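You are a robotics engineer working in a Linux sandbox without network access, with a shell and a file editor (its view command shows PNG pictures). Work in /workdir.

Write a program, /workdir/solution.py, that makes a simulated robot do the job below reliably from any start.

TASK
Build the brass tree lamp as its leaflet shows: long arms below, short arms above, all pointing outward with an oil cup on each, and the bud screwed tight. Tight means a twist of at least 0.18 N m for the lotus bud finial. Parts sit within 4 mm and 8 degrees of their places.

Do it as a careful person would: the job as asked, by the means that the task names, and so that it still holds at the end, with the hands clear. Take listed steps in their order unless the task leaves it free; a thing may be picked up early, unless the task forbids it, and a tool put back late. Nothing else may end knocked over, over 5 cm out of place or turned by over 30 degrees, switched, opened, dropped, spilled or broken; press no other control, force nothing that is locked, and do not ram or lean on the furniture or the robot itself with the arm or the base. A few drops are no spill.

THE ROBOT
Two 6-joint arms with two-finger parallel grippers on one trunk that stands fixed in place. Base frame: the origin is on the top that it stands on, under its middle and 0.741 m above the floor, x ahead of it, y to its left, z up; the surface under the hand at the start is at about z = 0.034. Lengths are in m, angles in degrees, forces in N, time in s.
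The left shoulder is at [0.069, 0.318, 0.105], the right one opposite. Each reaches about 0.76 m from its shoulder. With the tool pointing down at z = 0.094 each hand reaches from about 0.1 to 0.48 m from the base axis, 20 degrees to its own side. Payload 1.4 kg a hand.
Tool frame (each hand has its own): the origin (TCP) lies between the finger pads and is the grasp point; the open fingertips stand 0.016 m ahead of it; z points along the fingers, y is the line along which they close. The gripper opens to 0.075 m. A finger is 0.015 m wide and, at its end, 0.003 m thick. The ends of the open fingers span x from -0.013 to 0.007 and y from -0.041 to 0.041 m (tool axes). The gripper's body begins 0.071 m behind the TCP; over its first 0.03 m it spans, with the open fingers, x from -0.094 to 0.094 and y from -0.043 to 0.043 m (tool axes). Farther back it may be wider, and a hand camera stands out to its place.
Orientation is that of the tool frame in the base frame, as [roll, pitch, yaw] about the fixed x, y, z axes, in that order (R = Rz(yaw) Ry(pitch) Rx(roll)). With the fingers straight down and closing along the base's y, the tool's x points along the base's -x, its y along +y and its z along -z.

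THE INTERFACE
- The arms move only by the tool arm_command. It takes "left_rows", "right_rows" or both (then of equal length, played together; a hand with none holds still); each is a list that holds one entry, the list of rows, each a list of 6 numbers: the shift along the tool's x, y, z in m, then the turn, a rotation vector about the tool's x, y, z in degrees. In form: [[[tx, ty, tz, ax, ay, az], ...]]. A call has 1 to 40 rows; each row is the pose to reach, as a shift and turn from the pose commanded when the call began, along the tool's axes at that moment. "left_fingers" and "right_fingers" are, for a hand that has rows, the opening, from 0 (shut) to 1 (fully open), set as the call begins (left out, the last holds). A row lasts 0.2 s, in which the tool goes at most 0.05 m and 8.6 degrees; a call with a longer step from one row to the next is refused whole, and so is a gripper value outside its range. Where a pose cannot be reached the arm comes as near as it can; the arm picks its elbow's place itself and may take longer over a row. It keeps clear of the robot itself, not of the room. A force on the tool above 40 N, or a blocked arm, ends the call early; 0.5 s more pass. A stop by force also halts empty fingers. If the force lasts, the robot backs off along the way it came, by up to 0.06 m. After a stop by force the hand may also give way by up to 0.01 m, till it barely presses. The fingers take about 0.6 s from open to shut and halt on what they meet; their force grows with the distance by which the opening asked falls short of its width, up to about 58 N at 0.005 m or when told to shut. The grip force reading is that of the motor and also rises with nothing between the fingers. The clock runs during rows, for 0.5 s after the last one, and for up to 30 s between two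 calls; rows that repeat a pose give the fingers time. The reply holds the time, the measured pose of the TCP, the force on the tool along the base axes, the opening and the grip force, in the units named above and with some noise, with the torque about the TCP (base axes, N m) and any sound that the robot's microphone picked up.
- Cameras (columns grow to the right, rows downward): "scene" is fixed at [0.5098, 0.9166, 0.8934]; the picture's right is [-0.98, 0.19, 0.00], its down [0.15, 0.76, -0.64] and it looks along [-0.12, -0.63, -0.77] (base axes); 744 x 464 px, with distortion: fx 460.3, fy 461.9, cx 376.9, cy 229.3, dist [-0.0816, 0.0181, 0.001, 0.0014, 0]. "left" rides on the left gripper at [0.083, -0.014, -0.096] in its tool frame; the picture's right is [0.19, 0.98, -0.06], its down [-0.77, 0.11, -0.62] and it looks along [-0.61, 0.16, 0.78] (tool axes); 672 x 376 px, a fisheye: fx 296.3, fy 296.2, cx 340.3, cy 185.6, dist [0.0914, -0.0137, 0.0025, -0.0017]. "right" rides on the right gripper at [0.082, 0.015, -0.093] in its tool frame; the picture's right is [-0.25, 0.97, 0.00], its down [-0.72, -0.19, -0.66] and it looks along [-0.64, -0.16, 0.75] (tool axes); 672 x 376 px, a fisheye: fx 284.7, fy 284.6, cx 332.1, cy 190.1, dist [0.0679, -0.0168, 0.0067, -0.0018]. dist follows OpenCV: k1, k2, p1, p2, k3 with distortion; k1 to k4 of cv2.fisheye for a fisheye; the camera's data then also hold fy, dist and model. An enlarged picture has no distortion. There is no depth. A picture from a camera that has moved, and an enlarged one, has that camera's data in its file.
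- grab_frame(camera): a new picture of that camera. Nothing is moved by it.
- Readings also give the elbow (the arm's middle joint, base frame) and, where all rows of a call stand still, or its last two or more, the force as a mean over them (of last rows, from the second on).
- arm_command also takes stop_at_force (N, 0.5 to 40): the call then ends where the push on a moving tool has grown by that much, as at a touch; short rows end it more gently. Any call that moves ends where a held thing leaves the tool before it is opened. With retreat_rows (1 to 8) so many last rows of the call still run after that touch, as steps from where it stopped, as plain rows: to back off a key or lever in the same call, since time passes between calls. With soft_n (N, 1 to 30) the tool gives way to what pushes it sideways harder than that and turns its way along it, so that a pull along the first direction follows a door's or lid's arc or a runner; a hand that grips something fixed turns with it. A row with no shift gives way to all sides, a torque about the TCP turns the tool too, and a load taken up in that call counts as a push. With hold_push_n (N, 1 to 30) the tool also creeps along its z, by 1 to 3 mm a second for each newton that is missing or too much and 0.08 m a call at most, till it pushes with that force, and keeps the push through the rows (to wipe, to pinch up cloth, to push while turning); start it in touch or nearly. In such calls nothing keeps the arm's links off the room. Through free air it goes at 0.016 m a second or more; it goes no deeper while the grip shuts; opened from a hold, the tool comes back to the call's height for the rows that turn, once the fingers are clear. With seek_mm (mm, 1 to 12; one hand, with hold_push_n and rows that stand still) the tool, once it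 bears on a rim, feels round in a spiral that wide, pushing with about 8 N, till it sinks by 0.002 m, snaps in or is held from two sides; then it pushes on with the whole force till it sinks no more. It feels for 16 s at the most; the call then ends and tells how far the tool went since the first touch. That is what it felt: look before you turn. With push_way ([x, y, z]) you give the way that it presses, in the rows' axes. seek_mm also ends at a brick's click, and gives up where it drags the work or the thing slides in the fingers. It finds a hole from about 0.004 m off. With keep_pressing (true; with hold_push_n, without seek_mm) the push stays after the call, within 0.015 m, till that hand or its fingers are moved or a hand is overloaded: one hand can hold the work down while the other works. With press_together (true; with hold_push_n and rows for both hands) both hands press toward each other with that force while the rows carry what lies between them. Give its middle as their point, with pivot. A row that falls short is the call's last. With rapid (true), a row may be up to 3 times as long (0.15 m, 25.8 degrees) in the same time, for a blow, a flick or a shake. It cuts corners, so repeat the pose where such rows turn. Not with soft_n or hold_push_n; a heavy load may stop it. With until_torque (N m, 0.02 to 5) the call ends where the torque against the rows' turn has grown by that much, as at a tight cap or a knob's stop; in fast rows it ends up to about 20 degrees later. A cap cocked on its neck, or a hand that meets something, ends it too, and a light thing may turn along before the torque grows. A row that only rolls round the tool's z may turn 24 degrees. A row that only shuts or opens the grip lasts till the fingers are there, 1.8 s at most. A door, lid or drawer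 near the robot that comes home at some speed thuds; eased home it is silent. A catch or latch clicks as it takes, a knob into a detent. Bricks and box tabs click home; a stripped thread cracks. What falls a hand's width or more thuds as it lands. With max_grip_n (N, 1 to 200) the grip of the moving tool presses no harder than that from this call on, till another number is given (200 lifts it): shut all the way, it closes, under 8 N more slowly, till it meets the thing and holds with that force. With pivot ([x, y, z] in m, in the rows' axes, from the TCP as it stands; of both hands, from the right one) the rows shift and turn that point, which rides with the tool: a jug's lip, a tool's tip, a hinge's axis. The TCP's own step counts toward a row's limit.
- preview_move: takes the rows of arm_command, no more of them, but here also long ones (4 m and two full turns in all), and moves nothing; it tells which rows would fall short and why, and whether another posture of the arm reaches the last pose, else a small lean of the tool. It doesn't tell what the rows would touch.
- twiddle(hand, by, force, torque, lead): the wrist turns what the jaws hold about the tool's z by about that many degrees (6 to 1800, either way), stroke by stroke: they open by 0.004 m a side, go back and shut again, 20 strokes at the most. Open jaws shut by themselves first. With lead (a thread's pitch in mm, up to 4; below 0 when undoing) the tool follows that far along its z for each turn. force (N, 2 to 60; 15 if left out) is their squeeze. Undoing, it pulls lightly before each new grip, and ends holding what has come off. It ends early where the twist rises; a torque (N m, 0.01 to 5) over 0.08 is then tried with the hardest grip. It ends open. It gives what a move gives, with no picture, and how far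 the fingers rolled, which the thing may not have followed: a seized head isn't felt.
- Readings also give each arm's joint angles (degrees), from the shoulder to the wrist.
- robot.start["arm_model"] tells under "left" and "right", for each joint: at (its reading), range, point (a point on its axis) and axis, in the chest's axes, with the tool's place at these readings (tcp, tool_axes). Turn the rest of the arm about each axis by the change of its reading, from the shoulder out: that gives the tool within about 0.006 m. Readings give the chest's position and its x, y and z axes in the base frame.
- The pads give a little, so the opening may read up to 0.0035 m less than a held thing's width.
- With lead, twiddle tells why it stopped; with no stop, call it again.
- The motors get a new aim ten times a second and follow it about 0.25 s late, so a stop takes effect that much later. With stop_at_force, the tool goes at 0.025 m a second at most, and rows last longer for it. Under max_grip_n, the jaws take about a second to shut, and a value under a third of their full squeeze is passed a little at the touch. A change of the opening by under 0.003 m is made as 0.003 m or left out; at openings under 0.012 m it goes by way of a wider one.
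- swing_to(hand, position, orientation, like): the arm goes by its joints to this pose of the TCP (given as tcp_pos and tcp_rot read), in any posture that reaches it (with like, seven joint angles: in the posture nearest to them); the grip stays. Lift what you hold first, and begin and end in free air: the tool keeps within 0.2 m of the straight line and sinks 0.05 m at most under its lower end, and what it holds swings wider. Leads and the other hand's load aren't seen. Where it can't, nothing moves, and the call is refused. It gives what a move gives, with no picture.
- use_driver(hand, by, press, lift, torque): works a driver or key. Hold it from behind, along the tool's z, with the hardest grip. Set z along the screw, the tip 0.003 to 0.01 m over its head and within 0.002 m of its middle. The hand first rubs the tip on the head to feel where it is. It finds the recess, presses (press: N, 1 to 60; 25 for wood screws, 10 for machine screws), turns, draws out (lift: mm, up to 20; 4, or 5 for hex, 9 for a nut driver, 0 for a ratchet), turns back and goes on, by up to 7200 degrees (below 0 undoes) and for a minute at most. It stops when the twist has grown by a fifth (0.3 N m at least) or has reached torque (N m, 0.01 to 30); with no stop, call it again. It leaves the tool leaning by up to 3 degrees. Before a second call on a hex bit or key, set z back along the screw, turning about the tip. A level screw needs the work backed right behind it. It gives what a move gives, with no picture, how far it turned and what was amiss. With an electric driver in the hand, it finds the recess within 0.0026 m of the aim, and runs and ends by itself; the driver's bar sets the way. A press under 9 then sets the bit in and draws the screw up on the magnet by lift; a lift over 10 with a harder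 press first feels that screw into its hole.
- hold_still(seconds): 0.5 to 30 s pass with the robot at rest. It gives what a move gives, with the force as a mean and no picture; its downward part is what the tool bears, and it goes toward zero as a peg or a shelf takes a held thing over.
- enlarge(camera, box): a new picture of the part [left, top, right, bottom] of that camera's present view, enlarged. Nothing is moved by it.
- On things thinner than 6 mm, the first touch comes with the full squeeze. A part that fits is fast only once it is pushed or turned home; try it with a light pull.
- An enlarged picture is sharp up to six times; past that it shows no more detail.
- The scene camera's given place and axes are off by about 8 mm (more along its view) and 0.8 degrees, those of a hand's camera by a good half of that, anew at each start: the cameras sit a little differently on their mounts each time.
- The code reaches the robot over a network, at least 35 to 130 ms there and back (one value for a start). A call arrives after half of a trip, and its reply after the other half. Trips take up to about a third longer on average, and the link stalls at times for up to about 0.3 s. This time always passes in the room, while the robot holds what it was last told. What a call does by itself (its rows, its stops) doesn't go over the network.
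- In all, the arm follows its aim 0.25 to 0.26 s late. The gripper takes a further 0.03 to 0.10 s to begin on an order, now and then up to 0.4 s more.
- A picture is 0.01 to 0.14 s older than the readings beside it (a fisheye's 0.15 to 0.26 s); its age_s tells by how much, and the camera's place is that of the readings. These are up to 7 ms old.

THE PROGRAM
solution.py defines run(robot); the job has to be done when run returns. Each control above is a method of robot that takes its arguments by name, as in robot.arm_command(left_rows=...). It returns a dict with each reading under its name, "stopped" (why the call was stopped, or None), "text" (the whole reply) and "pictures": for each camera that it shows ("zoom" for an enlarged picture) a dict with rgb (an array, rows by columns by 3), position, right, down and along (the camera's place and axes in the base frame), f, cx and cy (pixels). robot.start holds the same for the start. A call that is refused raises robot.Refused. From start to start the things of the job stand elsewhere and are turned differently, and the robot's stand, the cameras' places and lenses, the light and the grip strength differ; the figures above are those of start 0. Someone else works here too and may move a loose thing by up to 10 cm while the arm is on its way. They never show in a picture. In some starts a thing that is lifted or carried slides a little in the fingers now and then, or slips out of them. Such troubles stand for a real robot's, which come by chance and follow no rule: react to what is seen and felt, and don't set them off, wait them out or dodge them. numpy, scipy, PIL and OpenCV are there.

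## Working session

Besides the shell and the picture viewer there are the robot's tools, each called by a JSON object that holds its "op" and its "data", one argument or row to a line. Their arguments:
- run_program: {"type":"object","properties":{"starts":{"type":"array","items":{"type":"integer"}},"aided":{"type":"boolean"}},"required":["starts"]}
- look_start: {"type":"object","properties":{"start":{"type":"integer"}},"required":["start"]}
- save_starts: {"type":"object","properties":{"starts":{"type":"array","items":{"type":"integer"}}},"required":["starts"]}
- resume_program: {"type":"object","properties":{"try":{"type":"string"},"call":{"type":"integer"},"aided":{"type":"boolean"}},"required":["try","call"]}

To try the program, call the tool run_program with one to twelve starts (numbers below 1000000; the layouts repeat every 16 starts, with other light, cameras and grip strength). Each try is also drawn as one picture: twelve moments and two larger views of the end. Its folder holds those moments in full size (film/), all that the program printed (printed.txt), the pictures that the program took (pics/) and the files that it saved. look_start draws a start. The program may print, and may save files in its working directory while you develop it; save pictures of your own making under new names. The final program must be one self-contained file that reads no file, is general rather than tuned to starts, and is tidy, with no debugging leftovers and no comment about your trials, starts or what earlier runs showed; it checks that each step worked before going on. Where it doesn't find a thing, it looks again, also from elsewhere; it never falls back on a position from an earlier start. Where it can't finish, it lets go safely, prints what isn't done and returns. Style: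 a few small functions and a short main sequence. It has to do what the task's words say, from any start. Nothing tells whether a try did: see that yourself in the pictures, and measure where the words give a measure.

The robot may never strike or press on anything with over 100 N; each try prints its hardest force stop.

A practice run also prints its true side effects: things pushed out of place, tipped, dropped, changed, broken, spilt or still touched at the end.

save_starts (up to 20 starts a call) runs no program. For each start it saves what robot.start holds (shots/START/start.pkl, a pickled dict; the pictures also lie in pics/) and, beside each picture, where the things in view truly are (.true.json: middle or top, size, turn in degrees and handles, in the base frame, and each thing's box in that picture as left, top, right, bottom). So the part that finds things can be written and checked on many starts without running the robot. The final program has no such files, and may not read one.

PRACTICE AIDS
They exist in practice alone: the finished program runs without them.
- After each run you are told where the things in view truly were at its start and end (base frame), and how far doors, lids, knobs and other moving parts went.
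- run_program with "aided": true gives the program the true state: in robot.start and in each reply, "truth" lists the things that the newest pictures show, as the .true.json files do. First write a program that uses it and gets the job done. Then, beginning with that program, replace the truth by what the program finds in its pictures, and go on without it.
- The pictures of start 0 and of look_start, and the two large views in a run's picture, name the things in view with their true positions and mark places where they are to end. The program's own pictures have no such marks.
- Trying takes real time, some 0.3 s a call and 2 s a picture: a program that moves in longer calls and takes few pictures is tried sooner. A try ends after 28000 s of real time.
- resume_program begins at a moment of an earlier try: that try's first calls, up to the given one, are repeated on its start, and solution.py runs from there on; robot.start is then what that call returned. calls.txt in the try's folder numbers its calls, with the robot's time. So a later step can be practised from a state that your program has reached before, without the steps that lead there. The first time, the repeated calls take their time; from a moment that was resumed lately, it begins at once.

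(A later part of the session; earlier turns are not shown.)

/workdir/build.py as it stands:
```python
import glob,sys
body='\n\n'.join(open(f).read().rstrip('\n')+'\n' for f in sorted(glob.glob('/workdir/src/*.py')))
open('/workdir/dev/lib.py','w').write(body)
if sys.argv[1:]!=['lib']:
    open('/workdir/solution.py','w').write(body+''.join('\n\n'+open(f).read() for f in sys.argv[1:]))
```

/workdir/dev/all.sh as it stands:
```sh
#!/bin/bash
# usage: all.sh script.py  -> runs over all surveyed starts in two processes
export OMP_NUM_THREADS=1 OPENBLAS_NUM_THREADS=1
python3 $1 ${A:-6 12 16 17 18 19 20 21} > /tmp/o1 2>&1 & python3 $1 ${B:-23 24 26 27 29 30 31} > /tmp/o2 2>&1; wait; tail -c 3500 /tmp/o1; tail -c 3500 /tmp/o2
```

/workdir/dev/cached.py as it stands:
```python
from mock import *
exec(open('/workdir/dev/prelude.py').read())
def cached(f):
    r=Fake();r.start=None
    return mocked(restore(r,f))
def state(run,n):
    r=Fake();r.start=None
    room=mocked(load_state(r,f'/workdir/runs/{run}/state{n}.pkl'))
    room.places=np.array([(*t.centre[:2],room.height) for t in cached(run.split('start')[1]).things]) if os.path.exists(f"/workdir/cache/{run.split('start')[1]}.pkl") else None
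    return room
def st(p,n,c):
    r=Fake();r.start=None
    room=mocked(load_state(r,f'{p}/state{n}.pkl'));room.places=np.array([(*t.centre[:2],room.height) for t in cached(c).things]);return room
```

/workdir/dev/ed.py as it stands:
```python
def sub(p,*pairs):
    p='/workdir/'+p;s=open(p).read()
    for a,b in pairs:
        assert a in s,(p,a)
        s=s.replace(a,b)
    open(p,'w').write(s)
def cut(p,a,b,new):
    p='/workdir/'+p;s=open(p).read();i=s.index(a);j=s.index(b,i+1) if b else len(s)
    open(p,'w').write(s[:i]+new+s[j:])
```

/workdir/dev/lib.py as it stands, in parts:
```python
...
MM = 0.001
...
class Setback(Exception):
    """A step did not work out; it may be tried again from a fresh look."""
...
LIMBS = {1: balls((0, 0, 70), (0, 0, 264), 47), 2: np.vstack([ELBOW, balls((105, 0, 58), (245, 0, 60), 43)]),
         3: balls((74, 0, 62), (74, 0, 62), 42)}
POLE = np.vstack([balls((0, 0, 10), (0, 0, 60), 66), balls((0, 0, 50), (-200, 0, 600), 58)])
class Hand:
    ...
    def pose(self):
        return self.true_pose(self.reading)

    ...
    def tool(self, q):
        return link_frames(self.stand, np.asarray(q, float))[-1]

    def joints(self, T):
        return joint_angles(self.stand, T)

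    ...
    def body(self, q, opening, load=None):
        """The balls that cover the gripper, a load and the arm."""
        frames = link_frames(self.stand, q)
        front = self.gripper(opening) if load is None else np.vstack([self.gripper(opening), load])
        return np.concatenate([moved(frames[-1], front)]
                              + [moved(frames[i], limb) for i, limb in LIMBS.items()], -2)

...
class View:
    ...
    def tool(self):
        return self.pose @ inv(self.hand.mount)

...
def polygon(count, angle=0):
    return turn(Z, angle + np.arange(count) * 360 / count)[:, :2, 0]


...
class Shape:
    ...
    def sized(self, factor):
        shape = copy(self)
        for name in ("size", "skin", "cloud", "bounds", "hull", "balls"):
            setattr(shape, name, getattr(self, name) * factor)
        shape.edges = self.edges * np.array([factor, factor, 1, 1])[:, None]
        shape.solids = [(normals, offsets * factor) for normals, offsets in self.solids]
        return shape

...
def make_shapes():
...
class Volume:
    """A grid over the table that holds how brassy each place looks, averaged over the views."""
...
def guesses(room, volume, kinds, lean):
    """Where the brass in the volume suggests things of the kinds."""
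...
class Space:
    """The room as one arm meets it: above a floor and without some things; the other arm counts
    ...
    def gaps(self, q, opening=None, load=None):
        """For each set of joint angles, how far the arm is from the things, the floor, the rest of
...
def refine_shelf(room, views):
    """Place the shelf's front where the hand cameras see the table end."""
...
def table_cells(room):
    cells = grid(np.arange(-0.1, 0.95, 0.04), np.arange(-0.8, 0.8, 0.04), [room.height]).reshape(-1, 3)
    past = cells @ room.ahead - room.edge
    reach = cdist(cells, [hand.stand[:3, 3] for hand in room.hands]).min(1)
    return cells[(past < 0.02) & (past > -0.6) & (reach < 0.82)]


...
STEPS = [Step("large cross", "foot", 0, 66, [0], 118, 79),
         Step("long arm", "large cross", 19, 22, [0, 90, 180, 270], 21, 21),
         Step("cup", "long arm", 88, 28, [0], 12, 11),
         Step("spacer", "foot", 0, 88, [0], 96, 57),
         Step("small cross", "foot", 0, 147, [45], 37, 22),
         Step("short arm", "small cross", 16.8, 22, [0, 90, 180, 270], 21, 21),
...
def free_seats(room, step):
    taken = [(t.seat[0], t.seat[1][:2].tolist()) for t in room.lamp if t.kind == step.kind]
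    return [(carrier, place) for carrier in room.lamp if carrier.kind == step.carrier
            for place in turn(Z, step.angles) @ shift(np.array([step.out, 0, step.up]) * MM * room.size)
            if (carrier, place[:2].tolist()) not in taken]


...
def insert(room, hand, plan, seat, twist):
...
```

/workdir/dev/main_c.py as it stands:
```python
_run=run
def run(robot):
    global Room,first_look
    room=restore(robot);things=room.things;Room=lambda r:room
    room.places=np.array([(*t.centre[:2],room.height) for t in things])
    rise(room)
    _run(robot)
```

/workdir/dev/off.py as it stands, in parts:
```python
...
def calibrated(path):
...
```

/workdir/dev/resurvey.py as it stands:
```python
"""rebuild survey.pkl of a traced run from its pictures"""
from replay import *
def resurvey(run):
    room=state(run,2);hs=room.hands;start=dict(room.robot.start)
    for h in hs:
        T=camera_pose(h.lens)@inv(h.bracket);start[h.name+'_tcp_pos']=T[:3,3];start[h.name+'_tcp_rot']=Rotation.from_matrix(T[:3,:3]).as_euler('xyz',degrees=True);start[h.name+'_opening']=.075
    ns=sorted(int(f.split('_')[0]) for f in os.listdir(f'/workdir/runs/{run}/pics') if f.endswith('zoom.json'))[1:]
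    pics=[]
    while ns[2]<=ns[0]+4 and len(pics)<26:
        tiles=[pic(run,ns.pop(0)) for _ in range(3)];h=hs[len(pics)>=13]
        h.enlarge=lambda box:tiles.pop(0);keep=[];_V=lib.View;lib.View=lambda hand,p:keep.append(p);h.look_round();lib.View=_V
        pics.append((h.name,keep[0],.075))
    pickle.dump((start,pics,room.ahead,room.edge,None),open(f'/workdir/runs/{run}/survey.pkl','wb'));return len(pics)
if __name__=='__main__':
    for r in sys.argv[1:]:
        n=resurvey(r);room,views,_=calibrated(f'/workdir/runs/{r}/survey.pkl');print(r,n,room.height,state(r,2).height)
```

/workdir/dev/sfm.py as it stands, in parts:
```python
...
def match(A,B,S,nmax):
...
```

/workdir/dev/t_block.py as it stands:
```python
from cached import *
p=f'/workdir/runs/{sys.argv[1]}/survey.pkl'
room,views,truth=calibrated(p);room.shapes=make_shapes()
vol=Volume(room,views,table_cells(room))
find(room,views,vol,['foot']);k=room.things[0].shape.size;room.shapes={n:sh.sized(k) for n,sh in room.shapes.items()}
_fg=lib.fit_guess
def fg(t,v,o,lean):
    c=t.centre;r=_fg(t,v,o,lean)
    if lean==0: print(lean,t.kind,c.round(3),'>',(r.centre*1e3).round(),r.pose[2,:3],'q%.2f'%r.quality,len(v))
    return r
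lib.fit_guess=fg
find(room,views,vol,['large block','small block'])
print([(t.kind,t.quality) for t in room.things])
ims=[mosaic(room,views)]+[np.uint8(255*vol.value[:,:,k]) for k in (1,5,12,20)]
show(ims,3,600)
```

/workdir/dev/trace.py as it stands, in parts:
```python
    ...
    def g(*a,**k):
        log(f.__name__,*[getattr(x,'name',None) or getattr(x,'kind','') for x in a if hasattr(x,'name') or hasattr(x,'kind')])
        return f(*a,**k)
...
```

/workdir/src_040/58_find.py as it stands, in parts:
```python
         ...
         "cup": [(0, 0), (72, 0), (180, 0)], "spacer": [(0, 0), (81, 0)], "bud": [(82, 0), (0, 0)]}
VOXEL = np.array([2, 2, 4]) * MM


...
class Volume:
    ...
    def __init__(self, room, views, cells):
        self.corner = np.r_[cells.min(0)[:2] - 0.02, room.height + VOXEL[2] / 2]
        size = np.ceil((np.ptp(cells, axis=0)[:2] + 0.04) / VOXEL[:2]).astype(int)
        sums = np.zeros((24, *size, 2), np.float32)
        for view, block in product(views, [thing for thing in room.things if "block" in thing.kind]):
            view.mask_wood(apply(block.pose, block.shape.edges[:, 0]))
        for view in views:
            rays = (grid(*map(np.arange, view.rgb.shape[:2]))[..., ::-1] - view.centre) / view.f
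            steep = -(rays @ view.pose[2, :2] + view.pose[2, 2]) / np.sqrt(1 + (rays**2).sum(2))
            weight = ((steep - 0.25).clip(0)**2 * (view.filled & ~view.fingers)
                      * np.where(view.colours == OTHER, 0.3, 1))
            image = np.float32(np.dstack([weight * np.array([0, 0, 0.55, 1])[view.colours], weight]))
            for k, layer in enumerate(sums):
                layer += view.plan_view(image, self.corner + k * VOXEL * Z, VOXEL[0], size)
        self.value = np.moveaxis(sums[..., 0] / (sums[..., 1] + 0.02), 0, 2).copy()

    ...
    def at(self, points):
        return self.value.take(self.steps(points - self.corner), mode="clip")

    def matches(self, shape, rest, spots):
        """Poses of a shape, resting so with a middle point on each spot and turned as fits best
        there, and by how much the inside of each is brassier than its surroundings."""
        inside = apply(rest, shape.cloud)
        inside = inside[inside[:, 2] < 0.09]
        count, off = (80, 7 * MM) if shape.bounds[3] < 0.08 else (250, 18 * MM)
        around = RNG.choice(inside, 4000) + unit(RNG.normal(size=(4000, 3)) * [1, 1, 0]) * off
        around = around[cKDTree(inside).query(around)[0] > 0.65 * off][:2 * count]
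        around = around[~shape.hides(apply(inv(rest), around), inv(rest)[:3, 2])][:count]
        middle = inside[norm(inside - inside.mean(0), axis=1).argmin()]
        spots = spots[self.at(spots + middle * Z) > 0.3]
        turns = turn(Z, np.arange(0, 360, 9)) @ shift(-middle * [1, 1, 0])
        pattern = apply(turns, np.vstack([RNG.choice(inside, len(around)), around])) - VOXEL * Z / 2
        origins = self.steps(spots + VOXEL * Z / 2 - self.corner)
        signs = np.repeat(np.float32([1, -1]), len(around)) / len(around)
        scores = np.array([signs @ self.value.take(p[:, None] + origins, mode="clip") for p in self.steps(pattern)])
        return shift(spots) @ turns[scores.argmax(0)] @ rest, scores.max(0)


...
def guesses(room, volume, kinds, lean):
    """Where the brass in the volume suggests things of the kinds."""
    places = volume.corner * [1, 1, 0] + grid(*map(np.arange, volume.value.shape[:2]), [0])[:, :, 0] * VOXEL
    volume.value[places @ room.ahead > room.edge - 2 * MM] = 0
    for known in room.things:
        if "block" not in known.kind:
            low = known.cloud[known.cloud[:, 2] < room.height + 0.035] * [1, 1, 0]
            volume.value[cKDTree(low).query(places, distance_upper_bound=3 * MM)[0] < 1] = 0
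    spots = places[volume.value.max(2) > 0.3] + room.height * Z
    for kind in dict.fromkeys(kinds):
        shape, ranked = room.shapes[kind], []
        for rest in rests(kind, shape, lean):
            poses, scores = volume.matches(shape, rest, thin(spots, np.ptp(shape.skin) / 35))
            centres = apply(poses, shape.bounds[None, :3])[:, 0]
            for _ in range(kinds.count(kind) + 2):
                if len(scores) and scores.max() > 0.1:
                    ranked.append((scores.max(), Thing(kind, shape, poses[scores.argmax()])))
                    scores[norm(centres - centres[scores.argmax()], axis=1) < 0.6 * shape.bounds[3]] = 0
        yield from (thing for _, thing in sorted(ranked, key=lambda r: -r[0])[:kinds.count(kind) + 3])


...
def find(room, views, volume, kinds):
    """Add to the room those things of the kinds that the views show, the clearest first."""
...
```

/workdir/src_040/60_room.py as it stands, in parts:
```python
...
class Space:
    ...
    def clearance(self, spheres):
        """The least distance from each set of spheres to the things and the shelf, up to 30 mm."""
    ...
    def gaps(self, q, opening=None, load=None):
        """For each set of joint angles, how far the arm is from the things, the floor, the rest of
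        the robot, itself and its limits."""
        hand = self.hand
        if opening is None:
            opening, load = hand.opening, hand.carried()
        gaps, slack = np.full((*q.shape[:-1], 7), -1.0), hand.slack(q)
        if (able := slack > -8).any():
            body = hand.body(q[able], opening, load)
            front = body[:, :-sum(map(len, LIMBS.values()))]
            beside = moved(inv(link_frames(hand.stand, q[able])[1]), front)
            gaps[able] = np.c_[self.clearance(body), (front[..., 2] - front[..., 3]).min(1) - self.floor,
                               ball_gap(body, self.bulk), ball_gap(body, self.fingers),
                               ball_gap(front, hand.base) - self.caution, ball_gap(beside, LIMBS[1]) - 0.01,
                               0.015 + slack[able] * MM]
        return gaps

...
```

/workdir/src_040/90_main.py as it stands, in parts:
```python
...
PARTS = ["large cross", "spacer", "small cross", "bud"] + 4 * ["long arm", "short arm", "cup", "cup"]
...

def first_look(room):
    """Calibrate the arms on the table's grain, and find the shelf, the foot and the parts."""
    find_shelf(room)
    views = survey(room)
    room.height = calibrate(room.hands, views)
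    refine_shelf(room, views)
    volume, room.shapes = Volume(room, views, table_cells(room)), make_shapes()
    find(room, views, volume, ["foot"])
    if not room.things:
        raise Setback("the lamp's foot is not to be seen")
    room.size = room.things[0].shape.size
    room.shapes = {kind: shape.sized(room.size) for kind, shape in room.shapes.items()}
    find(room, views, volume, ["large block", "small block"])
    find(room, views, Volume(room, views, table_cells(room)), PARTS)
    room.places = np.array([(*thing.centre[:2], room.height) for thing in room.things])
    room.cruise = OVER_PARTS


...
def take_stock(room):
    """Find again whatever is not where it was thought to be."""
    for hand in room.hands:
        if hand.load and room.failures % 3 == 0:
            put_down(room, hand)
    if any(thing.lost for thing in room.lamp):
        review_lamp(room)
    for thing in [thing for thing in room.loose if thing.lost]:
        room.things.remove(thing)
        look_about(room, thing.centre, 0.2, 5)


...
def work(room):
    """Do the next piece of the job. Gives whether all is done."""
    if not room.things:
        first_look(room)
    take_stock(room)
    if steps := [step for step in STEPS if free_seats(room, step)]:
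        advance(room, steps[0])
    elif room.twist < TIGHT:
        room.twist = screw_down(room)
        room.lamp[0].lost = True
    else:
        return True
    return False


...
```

```bash
cd /workdir/dev; grep -h "would meet" ../runs/0[34]*/log.txt | sed 's/.*TEXT ."\(left\|right\).*would meet the \([a-z]*\).*short by \([0-9.]*\) m.*\] \(\[.*\]\) \(\[.*\]\)/\1 \2 \3 \4 \5/' | cut -c1-150 > /tmp/meet.txt; python3 - <<'E'
from cached import *
import re
room=state('040_start50',21);h=room.hands[0]
def rep(h,q,o=.054):
    b=h.body(np.array(q,float),o);n=sum(map(len,LIMBS.values()));s=''
    for name,O,B in(('pole',POLE,b),('mate',h.mate.base,b),('own',h.base,b[:-n])):
        d=cdist(B[:,:3],O[:,:3])-B[:,3:]-O[:,3];i,j=np.unravel_index(d.argmin(),d.shape)
        if d.min()<.07: s+=f' {name} {d.min()*1e3:.0f} ball{i} {(B[i]*1e3).round()} vs {(O[j]*1e3).round()};'
    print(h.name,q,'tcp',(h.tool(q)[:3,3]*1e3).round(),s)
q=np.array([32.9,-0.5,65.3,43.5,-46.9,-65.3]);rep(h,q);print(Space(room,h,-.002,alone=True).gaps(q[None],.054)*1e3,h.tool(q))
print([(t.kind,(t.centre*1e3).round()) for t in room.things if norm(t.centre-h.tool(q)[:3,3])<.15])
for l in open('/tmp/meet.txt'):
    m=re.match(r'(left|right) (\w+) ([\d.]+) (\[.*?\])',l)
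    if m: print(m[2],m[3],end=' ');rep(room.hands[m[1]=='right'],eval(m[4]))
E
grep -n "force on the tool" ../runs/040_start50/calls.txt | head; awk '$2>1775 && $2<1808' ../runs/040_start50/calls.txt | tr '\n' ';'
```

```text
left [ 32.9  -0.5  65.3  43.5 -46.9 -65.3] tcp [232. 234.  28.]  own 31 ball63 [168. 313.  12.  13.] vs [ 60. 300.  30.  66.];
[[   5.63   10.    216.81 1057.25   30.93   58.22   33.63]] [[ 0.18 -0.96  0.22  0.23]
 [-0.62 -0.28 -0.73  0.23]
 [ 0.76 -0.   -0.65  0.03]
 [ 0.    0.    0.    1.  ]]
[('cup', array([235., 223.,   7.])), ('cup', array([272., 214., 118.])), ('long arm', array([310., 195.,  86.])), ('bud', array([240., 102.,   6.])), ('cup', array([141., 232.,   6.]))]
robot 0.007 right [75.2, 30.4, 8.7, 4.7, 21.6, -19.7] tcp [147. 217.  33.]  mate 22 ball0 [118. 218.  21.   2.] vs [ 86. 226.  -6.  18.];
robot 0.004 right [75.0, 28.7, 10.1, 5.1, 22.0, -19.5] tcp [146. 210.  38.]  mate 25 ball0 [116. 211.  26.   2.] vs [ 86. 205.  -6.  18.];
robot 0.004 right [75.0, 29.5, 9.3, 5.2, 22.3, -20.1] tcp [147. 213.  36.]  mate 24 ball0 [117. 214.  24.   2.] vs [ 86. 205.  -6.  18.];
robot 0.003 right [74.7, 29.1, 9.4, 5.5, 23.0, -20.5] tcp [147. 212.  39.]  mate 26 ball0 [117. 212.  27.   2.] vs [ 86. 205.  -6.  18.];
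robot 0.008 right [74.9, 30.6, 8.2, 5.5, 23.0, -20.8] tcp [147. 216.  33.]  mate 22 ball0 [117. 217.  21.   2.] vs [ 86. 226.  -6.  18.];
robot 0.009 right [74.7, 30.4, 8.4, 5.8, 23.2, -21.2] tcp [148. 214.  33.]  mate 23 ball0 [118. 215.  21.   2.] vs [ 86. 205.  -6.  18.];
robot 0.003 right [74.7, 30.2, 8.0, 6.6, 23.5, -21.6] tcp [147. 214.  36.]  mate 24 ball0 [117. 214.  23.   2.] vs [ 86. 205.  -6.  18.];
robot 0.004 right [74.7, 29.9, 8.6, 6.1, 23.6, -21.7] tcp [147. 213.  36.]  mate 24 ball0 [117. 213.  23.   2.] vs [ 86. 205.  -6.  18.];
robot 0.004 right [74.6, 29.9, 8.5, 6.5, 23.9, -21.8] tcp [147. 212.  36.]  mate 23 ball0 [117. 212.  23.   2.] vs [ 86. 205.  -6.  18.];
robot 0.011 right [74.6, 30.7, 7.7, 6.6, 24.2, -22.1] tcp [147. 215.  34.]  mate 23 ball0 [117. 215.  22.   2.] vs [ 86. 205.  -6.  18.];
robot 0.0 right [73.0, 31.2, 24.1, -23.9, -19.0, 83.0] tcp [234. 224.  31.]  mate 20 ball143 [106. 208.  73.  21.] vs [ 60. 300. 105.  66.];
robot 0.005 right [95.3, -36.0, 57.4, 58.3, -24.1, 53.8] tcp [  83. -165.   44.]  pole 51 ball169 [  43. -112.  223.   42.] vs [-44.   0. 172.  58.]; own 18 ball131 [  71. -200.  129.   20.] vs [  60. -300.  105.   66.];
robot 0.003 right [97.3, -36.8, 55.1, 62.0, -24.2, 55.9] tcp [  78. -167.   55.]  pole 53 ball169 [  36. -115.  234.   42.] vs [-44.   0. 172.  58.]; own 18 ball131 [  67. -202.  140.   20.] vs [  60. -300.  105.   66.];
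robot 0.006 right [94.8, -36.2, 55.9, 60.3, -23.3, 54.4] tcp [  82. -166.   50.]  pole 54 ball169 [  44. -112.  230.   42.] vs [-44.   0. 172.  58.]; own 19 ball131 [  71. -201.  136.   20.] vs [  60. -300.  105.   66.];
robot 0.006 right [94.9, -36.2, 55.7, 60.5, -23.3, 54.3] tcp [  82. -166.   51.]  pole 54 ball169 [  44. -112.  231.   42.] vs [-44.   0. 172.  58.]; own 19 ball131 [  71. -201.  136.   20.] vs [  60. -300.  105.   66.];
robot 0.008 right [95.3, -35.5, 55.0, 61.1, -23.0, 54.5] tcp [  80. -166.   53.]  pole 52 ball169 [  42. -110.  232.   42.] vs [-44.   0. 172.  58.]; own 20 ball131 [  69. -199.  138.   20.] vs [  60. -300.  105.   66.];
robot 0.003 right [96.0, -36.0, 54.3, 62.3, -23.0, 55.2] tcp [  78. -167.   57.]  pole 54 ball169 [  40. -112.  236.   42.] vs [-44.   0. 172.  58.]; own 20 ball123 [  85. -205.  118.   13.] vs [  60. -300.  105.   66.];
robot 0.007 right [95.1, -35.3, 55.6, 60.1, -23.0, 54.5] tcp [  80. -165.   50.]  pole 51 ball169 [  43. -109.  229.   42.] vs [-44.   0. 172.  58.]; own 20 ball131 [  70. -199.  135.   20.] vs [  60. -300.  105.   66.];
robot 0.005 right [96.9, -36.1, 53.6, 63.5, -23.1, 56.1] tcp [  76. -167.   60.]  pole 53 ball169 [  37. -112.  238.   42.] vs [-67.   0. 233.  58.]; own 19 ball123 [  83. -206.  122.   13.] vs [  60. -300.  105.   66.];
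robot 0.004 right [88.9, 32.9, 3.7, 23.7, -42.7, 48.9] tcp [158. 177.  24.]  pole 37 ball164 [ 35. -44. 333.  42.] vs [-89.   0. 294.  58.]; mate 35 ball61 [120. 204.  94.  13.] vs [ 60. 300. 105.  66.];
robot 0.008 right [75.0, 30.1, 9.1, 5.2, 22.8, -20.8] tcp [146. 213.  32.]  mate 21 ball0 [116. 214.  20.   2.] vs [ 86. 205.  -6.  18.];
robot 0.007 right [74.6, 29.3, 11.4, 1.8, 24.3, -20.6] tcp [145. 213.  34.]  mate 22 ball0 [115. 214.  22.   2.] vs [ 86. 205.  -6.  18.];
944 1778.7 s swing_to;945 1780.5 s arm_command;946 1784.2 s arm_command;947 1785.0 s arm_command;948 1789.6 s arm_command;949 1790.3 s arm_command;950 1790.4 s enlarge;951 1793.9 s arm_command;952 1796.3 s arm_command;953 1798.6 s arm_command;954 1801.0 s arm_command;955 1802.3 s arm_command;956 1803.1 s arm_command;957 1807.0 s arm_command;
```

```bash
cd /workdir/dev; cat > t_body.py <<'E'
from cached import *
room=state('040_start50',21);H={h.name:h for h in room.hands};R=[];n=sum(map(len,LIMBS.values()))
for d in glob.glob('/workdir/runs/0[34]*_start*'):
    last=None
    for f in sorted(glob.glob(d+'/fit*.pkl'),key=os.path.getmtime):
        for v in pickle.load(open(f,'rb'))[3][:2]:
            h=H[v['name']];q=h.joints(v['pose']@inv(v['hand'][0]));b=h.body(q,v['opening'])
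            for name,O,B in(('pole',POLE,b),('mate col',h.mate.base[:2],b),('mate plate',h.mate.base[2:],b),('own col',h.base[:2],b[:-n]),('own plate',h.base[2:],b[:-n])):
                D=cdist(B[:,:3],O[:,:3])-B[:,3:]-O[:,3];i,j=np.unravel_index(D.argmin(),D.shape)
                R.append((name,int(D.min()*1e3),int(i),int(j),d[-2:]))
for name in 'pole','mate col','mate plate','own col','own plate':
    print(name,[r[1:] for r in sorted(set(r for r in R if r[0]==name))[:9]])
E
OMP_NUM_THREADS=1 timeout 570 python3 t_body.py; cat t_far.py
```

```text
pole [(7, 118, 1, '17'), (10, 113, 1, '16'), (12, 60, 1, '20'), (14, 123, 1, '16'), (14, 123, 1, '20'), (15, 68, 0, '40'), (15, 130, 1, '43'), (16, 59, 1, '41'), (16, 143, 1, '37')]
mate col [(6, 63, 1, '21'), (7, 63, 1, '21'), (7, 143, 1, '16'), (16, 63, 1, '41'), (16, 63, 1, '45'), (16, 142, 1, '16'), (19, 143, 1, '16'), (20, 128, 1, '16'), (21, 59, 1, '17')]
mate plate [(9, 0, 20, '17'), (13, 68, 20, '21'), (15, 68, 0, '44'), (16, 0, 20, '37'), (18, 64, 10, '57'), (19, 0, 21, '45'), (19, 0, 29, '18'), (24, 0, 20, '21'), (24, 15, 20, '37')]
own col [(-2, 143, 1, '16'), (4, 143, 1, '37'), (4, 143, 1, '50'), (6, 45, 0, '18'), (8, 143, 1, '17'), (10, 21, 1, '18'), (12, 5, 0, '50'), (12, 143, 1, '38'), (13, 50, 1, '18')]
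own plate [(8, 0, 20, '50'), (16, 0, 22, '18'), (16, 69, 29, '57'), (21, 143, 20, '37'), (21, 143, 29, '18'), (22, 0, 22, '50'), (23, 143, 29, '50'), (26, 0, 29, '21'), (26, 0, 29, '37')]
from cached import *
for f in sys.argv[1:]:
    room=cached(f);out=[]
    for t in room.loose:
        r=min(norm((t.centre-h.stand[:3,3])[:2]) for h in room.hands)
        if r>.6:
            c,h,g,w=best_pick(bare(room,[]),t)
            out.append(f"{t.kind} r{r:.2f} up{t.pose[2,2]:.1f} "+('X' if np.isinf(c) else f"c{c:.1f} w{w*1e3:.0f} roll{np.degrees(np.arcsin(g[2,1])):.0f}"))
    print(f,' | '.join(out),flush=True)
```

```bash
cd /workdir/dev; OMP_NUM_THREADS=1 timeout 280 python3 t_far.py 6 16 17 18 19 20 21 23 24 26 27 29 30 31 > /tmp/far_old.txt; cd ..; python3 - <<'E'
import sys;sys.path.insert(0,'/workdir/dev')
from ed import *
sub('src/60_room.py',('(front[..., 2] - front[..., 3]).min(1)','(front[..., 2] - 1.25 * front[..., 3]).min(1)'))
sub('src/58_find.py',('''        count, off = (80, 7 * MM) if shape.bounds[3] < 0.08 else (250, 18 * MM)
''','''        count, off, probe = (80, 7 * MM, 1) if shape.bounds[3] < 0.08 else (250, 18 * MM, 3 * MM)
'''),('self.at(spots + middle * Z) > 0.3','self.at(spots + min(middle[2], probe) * Z) > 0.3'),
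('''        if "block" not in known.kind:
''','''        if "block" not in known.kind or set(kinds) - set(PARTS):
'''))
sub('src/90_main.py',('''    find(room, views, volume, ["large block", "small block"])
''','''    find(room, views, volume, ["large block", "small block"])
    if sum(block.quality > 0.55 for block in room.things[1:]) < 2 and room.failures < 2:
        room.things.clear()
        raise Setback("a wooden block is not to be seen")
'''),
('''        if hand.load and room.failures % 3 == 0:
''','''        if hand.load and (room.failures % 3 == 0 or hand.load.kind != steps_left(room)[0].kind):
'''),
('''    if steps := [step for step in STEPS if free_seats(room, step)]:
''','''    if steps := steps_left(room):
'''),
('''def first_look(room):''','''def steps_left(room):
    return [step for step in STEPS if free_seats(room, step)]


def first_look(room):'''))
E
python3 build.py lib; cd dev; OMP_NUM_THREADS=1 timeout 280 python3 t_far.py 6 16 17 18 19 20 21 23 24 26 27 29 30 31 > /tmp/far_new.txt; diff <(tr '|' '\n' < /tmp/far_old.txt) <(tr '|' '\n' < /tmp/far_new.txt) -y --suppress-common-lines -W 110; grep -o X /tmp/far_old.txt | wc -l;  grep -o X /tmp/far_new.txt | wc -l
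```

```text
 long arm r0.63 up0.0 c3.3 w7 roll0		      |	 long arm r0.63 up0.0 X
17 long arm r0.69 up1.0 c2.7 w22 roll0 		      |	17 long arm r0.69 up1.0 c2.8 w22 roll0 
 cup r0.63 up1.0 c0.5 w44 roll0			      |	 cup r0.63 up1.0 c0.7 w44 roll0
 cup r0.66 up1.0 c0.6 w39 roll0			      |	 cup r0.66 up1.0 c0.8 w39 roll0
24 cup r0.65 up1.0 c0.5 w43 roll0 		      |	24 cup r0.65 up1.0 c0.7 w43 roll0 
26 short arm r0.62 up0.0 c4.4 w12 roll46	      |	26 short arm r0.62 up0.0 c4.5 w12 roll46
10
11
```

```bash
cd /workdir/dev; (OMP_NUM_THREADS=1 timeout 570 python3 resurvey.py 039_start35 039_start37 039_start40 039_start41 039_start43 & OMP_NUM_THREADS=1 timeout 570 python3 resurvey.py 040_start44 040_start45 040_start50 040_start57; wait) 2>&1 | tail -12; ls ../runs/*/survey.pkl | tr '\n' ' ' | sed 's/..\/runs\///g;s/\/survey.pkl//g'
```

```text
040_start44 26 -0.006459193890886199 -0.006439318842554315
040_start45 26 -0.0061883250649289725 -0.006243945933323785
040_start50 26 -0.008600292049401489 -0.008603269787721088
040_start57 26 -0.0072068601137950635 -0.007181918809205823
039_start35 26 -0.0027308957317879884 -0.0026375435344426212
039_start37 26 -0.006316386487447873 -0.006478710555654838
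039_start40 26 -0.009082540459404261 -0.009193275769781982
039_start41 26 -0.007043899629368248 -0.006979831685897556
039_start43 26 -0.007965210638528215 -0.00781563796204986
011_start12 011_start6 012_start12 013_start16 013_start17 013_start19 013_start20 013_start21 013_start23 015_start18 015_start24 015_start26 015_start27 015_start29 015_start30 015_start31 039_start35 039_start37 039_start40 039_start41 039_start43 040_start38 040_start44 040_start45 040_start50 040_start57 
```

```bash
cd /workdir; python3 - <<'E'
import sys;sys.path.insert(0,'/workdir/dev')
from ed import *
sub('src/60_room.py',('''            gaps[able] = np.c_[self.clearance(body), (front[..., 2] - 1.25 * front[..., 3]).min(1) - self.floor,
''','''            lowest = (front[..., 2] - front[..., 3] * np.where(front[..., 3] < 0.015, 1.3, 1)).min(1)
            gaps[able] = np.c_[self.clearance(body), lowest - self.floor,
'''))
E
python3 build.py lib; cd dev; cat > t_block2.py <<'E'
from cached import *
for p in sys.argv[1:]:
    room,views,truth=calibrated(p);room.shapes=make_shapes();refine_shelf(room,views)
    vol=Volume(room,views,table_cells(room))
    find(room,views,vol,['foot']);k=room.things[0].shape.size;room.shapes={n:sh.sized(k) for n,sh in room.shapes.items()}
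    G=list(guesses(room,vol,['large block','small block'],0))
    find(room,views,vol,['large block','small block'])
    print(p.split('/')[-2],'foot %.2f'%room.things[0].quality,*['%s q%.2f %s rank %s;'%(t.kind,t.quality,'UP'*bool(abs(t.pose[2,2])<.5),[i for i,g in enumerate(g for g in G if g.kind==t.kind) if norm(g.centre-t.centre)<.02]) for t in room.things[1:]],flush=True)
E
L=($(ls ../runs/*/survey.pkl | grep -v 012_)); (OMP_NUM_THREADS=1 timeout 570 python3 t_block2.py ${L[@]:0:13} & OMP_NUM_THREADS=1 timeout 570 python3 t_block2.py ${L[@]:13}; wait) 2>&1 | tail -30
```

```text
015_start30 foot 0.72 large block q0.92  rank [0]; small block q0.91  rank [0];
011_start12 foot 0.77 large block q0.95  rank [0]; small block q0.94  rank [0];
011_start6 foot 0.74 large block q0.93  rank [0]; small block q0.74 UP rank [2];
015_start31 foot 0.79 large block q0.94  rank [0]; small block q0.90  rank [0];
039_start35 foot 0.77 large block q0.94  rank [0]; small block q0.92  rank [0];
013_start16 foot 0.77 small block q0.97  rank [0]; large block q0.93  rank [0];
039_start37 foot 0.79 large block q0.97  rank [0]; small block q0.93  rank [0];
013_start17 foot 0.78 large block q0.92  rank [0]; small block q0.90  rank [0];
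039_start40 foot 0.76 large block q0.95  rank [0]; small block q0.91  rank [0];
013_start19 foot 0.72 large block q0.98  rank [0]; small block q0.96  rank [0];
013_start20 foot 0.80 small block q0.94  rank [0]; large block q0.91  rank [0];
039_start41 foot 0.76 small block q0.97  rank [0]; large block q0.94  rank [0];
013_start21 foot 0.75 large block q0.97  rank [0]; small block q0.86  rank [0];
039_start43 foot 0.76 small block q0.94  rank [0]; large block q0.92  rank [0];
013_start23 foot 0.76 large block q0.97  rank [0]; small block q0.92  rank [0];
040_start38 foot 0.77 large block q0.95  rank [0]; small block q0.74 UP rank [2];
040_start44 foot 0.74 large block q0.96  rank [0]; small block q0.95  rank [0];
015_start18 foot 0.79 small block q0.99  rank [0]; large block q0.94  rank [0];
015_start24 foot 0.74 large block q0.96  rank [0]; small block q0.94  rank [0];
040_start45 foot 0.77 large block q0.97  rank [0]; small block q0.93  rank [0];
040_start50 foot 0.80 small block q0.95  rank [0]; large block q0.94  rank [0];
015_start26 foot 0.78 large block q0.94  rank [0]; small block q0.93  rank [0];
040_start57 foot 0.79 large block q0.98  rank [0]; small block q0.91  rank [0];
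015_start27 foot 0.83 small block q0.93  rank [0]; large block q0.88  rank [0];
015_start29 foot 0.82 large block q0.94  rank [0]; small block q0.92  rank [0];
```

```bash
cd /workdir/dev; OMP_NUM_THREADS=1 timeout 280 python3 t_block.py 040_start38 & OMP_NUM_THREADS=1 timeout 280 python3 t_block.py 011_start6 > /tmp/o6; wait; cat /tmp/o6
```

```text
0 large block [0.64 0.22 0.01] > [637. 219.   7.] [-0. -0.  1.] q0.95 4
0 large block [ 0.28 -0.05  0.06] > [278. -51.  56.] [-0.  1.  0.] q0.49 4
0 large block [ 0.43 -0.14  0.06] > [ 427. -150.   56.] [0. 1. 0.] q0.22 4
0 large block [ 0.26 -0.1   0.01] > [268. -92.   5.] [-0.  0.  1.] q0.06 4
0 small block [0.63 0.23 0.01] > [623. 229.   8.] [-0. -0.  1.] q0.70 4
0 small block [ 0.43 -0.14  0.04] > [ 434. -144.   39.] [-0.  1. -0.] q0.24 4
0 small block [ 0.57 -0.    0.04] > [571.  -6.  39.] [0. 1. 0.] q0.25 4
0 small block [ 0.28 -0.06  0.01] > [302. -75.   6.] [0. 0. 1.] q0.35 4
0 small block [ 0.42 -0.15  0.04] > [ 426. -153.   39.] [0. 1. 0.] q0.23 4
0 small block [ 0.28 -0.07  0.01] > [302. -75.   6.] [-0. -0.  1.] q0.35 4
0 small block [ 0.28 -0.05  0.04] > [280. -53.  39.] [ 0.  1. -0.] q0.74 4
0 small block [ 0.57 -0.    0.04] > [570.  -5.  39.] [0. 1. 0.] q0.25 4
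[('foot', np.float64(0.7721594289113622)), ('large block', np.float64(0.9523809523809523)), ('small block', np.float64(0.7406523468575974))]
0 large block [0.64 0.22 0.01] > [636. 220.   6.] [-0. -0.  1.] q0.93 4
0 large block [0.42 0.22 0.06] > [407. 224.  55.] [-0.  1.  0.] q0.09 4
0 large block [ 0.14 -0.04  0.06] > [160. -26.  55.] [-0.  1.  0.] q0.09 4
0 large block [ 0.28 -0.1   0.01] > [ 313. -106.    5.] [-0.  0.  1.] q0.08 4
0 small block [0.62 0.23 0.01] > [622. 230.   7.] [-0. -0.  1.] q0.65 4
0 small block [ 0.29 -0.07  0.01] > [302. -75.   4.] [-0. -0.  1.] q0.34 4
0 small block [ 0.28 -0.05  0.04] > [280. -52.  37.] [ 0.  1. -0.] q0.74 4
0 small block [ 0.14 -0.04  0.04] > [167. -27.  38.] [0. 1. 0.] q0.10 4
[('foot', np.float64(0.7551379917792131)), ('large block', np.float64(0.9259259259259259)), ('small block', np.float64(0.7441104792851341))]
```

```bash
cd /workdir; python3 - <<'E'
import sys;sys.path.insert(0,'/workdir/dev')
from ed import *
sub('src/58_find.py',('''        shape, ranked = room.shapes[kind], []
''','''        shape, ranked, count = room.shapes[kind], [], kinds.count(kind) + (2 if kind in PARTS else 7)
'''),('range(kinds.count(kind) + 2)','range(count)'),('[:kinds.count(kind) + 3])','[:count + 1])'),
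('np.array([0, 0, 0.55, 1])','np.array([0, 0, WOODY, 1])'),
('VOXEL = np.array([2, 2, 4]) * MM\n','VOXEL, WOODY = np.array([2, 2, 4]) * MM, 0.55\n'))
sub('src/90_main.py',('''    find(room, views, volume, ["large block", "small block"])
''','''    volume.value = volume.value.clip(0, WOODY) / WOODY
    find(room, views, volume, ["large block", "small block"])
'''))
sub('dev/t_block2.py',("    G=list","    vol.value=vol.value.clip(0,WOODY)/WOODY\n    G=list"))
sub('dev/t_block.py',("_fg=lib","vol.value=vol.value.clip(0,WOODY)/WOODY\n_fg=lib"))
E
python3 build.py lib; cd dev; OMP_NUM_THREADS=1 timeout 280 python3 t_block.py 040_start38 | grep small & OMP_NUM_THREADS=1 timeout 280 python3 t_block.py 011_start6 | grep small > /tmp/o6; wait; cat /tmp/o6
```

```text
0 small block [0.63 0.23 0.01] > [623. 229.   8.] [-0. -0.  1.] q0.70 4
0 small block [ 0.29 -0.07  0.01] > [302. -75.   6.] [-0. -0.  1.] q0.36 4
0 small block [ 0.28 -0.05  0.04] > [280. -53.  39.] [ 0.  1. -0.] q0.74 4
0 small block [0.64 0.16 0.01] > [634. 165.   7.] [-0.  0.  1.] q0.49 4
0 small block [0.69 0.24 0.01] > [687. 241.   6.] [0. 0. 1.] q0.38 4
0 small block [0.34 0.01 0.04] > [323.  -5.  41.] [ 0.  1. -0.] q0.35 4
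0 small block [ 0.26 -0.12  0.01] > [ 285. -103.    6.] [0. 0. 1.] q0.09 4
0 small block [0.59 0.23 0.04] > [598. 246.  39.] [-0.  1. -0.] q0.24 4
0 small block [ 0.15 -0.03  0.04] > [154. -17.  39.] [-0.  1. -0.] q0.09 4
[('foot', np.float64(0.7721594289113622)), ('large block', np.float64(0.9556737588652482)), ('small block', np.float64(0.7406523468575974))]
0 small block [0.62 0.23 0.01] > [622. 230.   6.] [-0. -0.  1.] q0.68 4
0 small block [ 0.29 -0.06  0.01] > [303. -75.   4.] [-0. -0.  1.] q0.30 4
0 small block [ 0.28 -0.05  0.04] > [280. -52.  37.] [ 0.  1. -0.] q0.74 4
0 small block [0.63 0.17 0.01] > [634. 166.   5.] [0. 0. 1.] q0.45 4
0 small block [0.68 0.24 0.01] > [685. 243.   5.] [ 0. -0.  1.] q0.35 4
0 small block [ 0.26 -0.12  0.01] > [ 268. -101.    4.] [-0. -0.  1.] q0.07 4
0 small block [ 0.14 -0.04  0.04] > [166. -27.  38.] [0. 1. 0.] q0.10 4
0 small block [0.34 0.01 0.04] > [330.   1.  39.] [ 0.  1. -0.] q0.32 4
0 small block [0.77 0.47 0.01] > [768. 479.   5.] [ 0. -0.  1.] q0.08 4
[('foot', np.float64(0.7551379917792131)), ('large block', np.float64(0.9255978742249779)), ('small block', np.float64(0.743298131600325))]
```

```bash
cd /workdir; python3 build.py dev/prelude.py dev/trace.py dev/main_c.py; cd dev; A="26" B="30" timeout 570 ./all.sh dry.py; cd ..;  python3 build.py dev/prelude.py dev/trace.py && rm -rf src_041 && cp -r src src_041
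```

```text
The lamp is built, and the bud bore 0.40 N m.
== 26 cpu 291 calls 488 rows 3826 {'pick': 21, 'hand_over': 6, 'insert': 20, 'put_down': 1, 'drag': 0} {' the right arm finds no free way': 1, ' the left arm finds no free way': 1}
The lamp is built, and the bud bore 0.40 N m.
== 30 cpu 300 calls 552 rows 4345 {'pick': 21, 'hand_over': 11, 'insert': 20, 'put_down': 1, 'drag': 0} {' the right arm finds no free way': 1}
```

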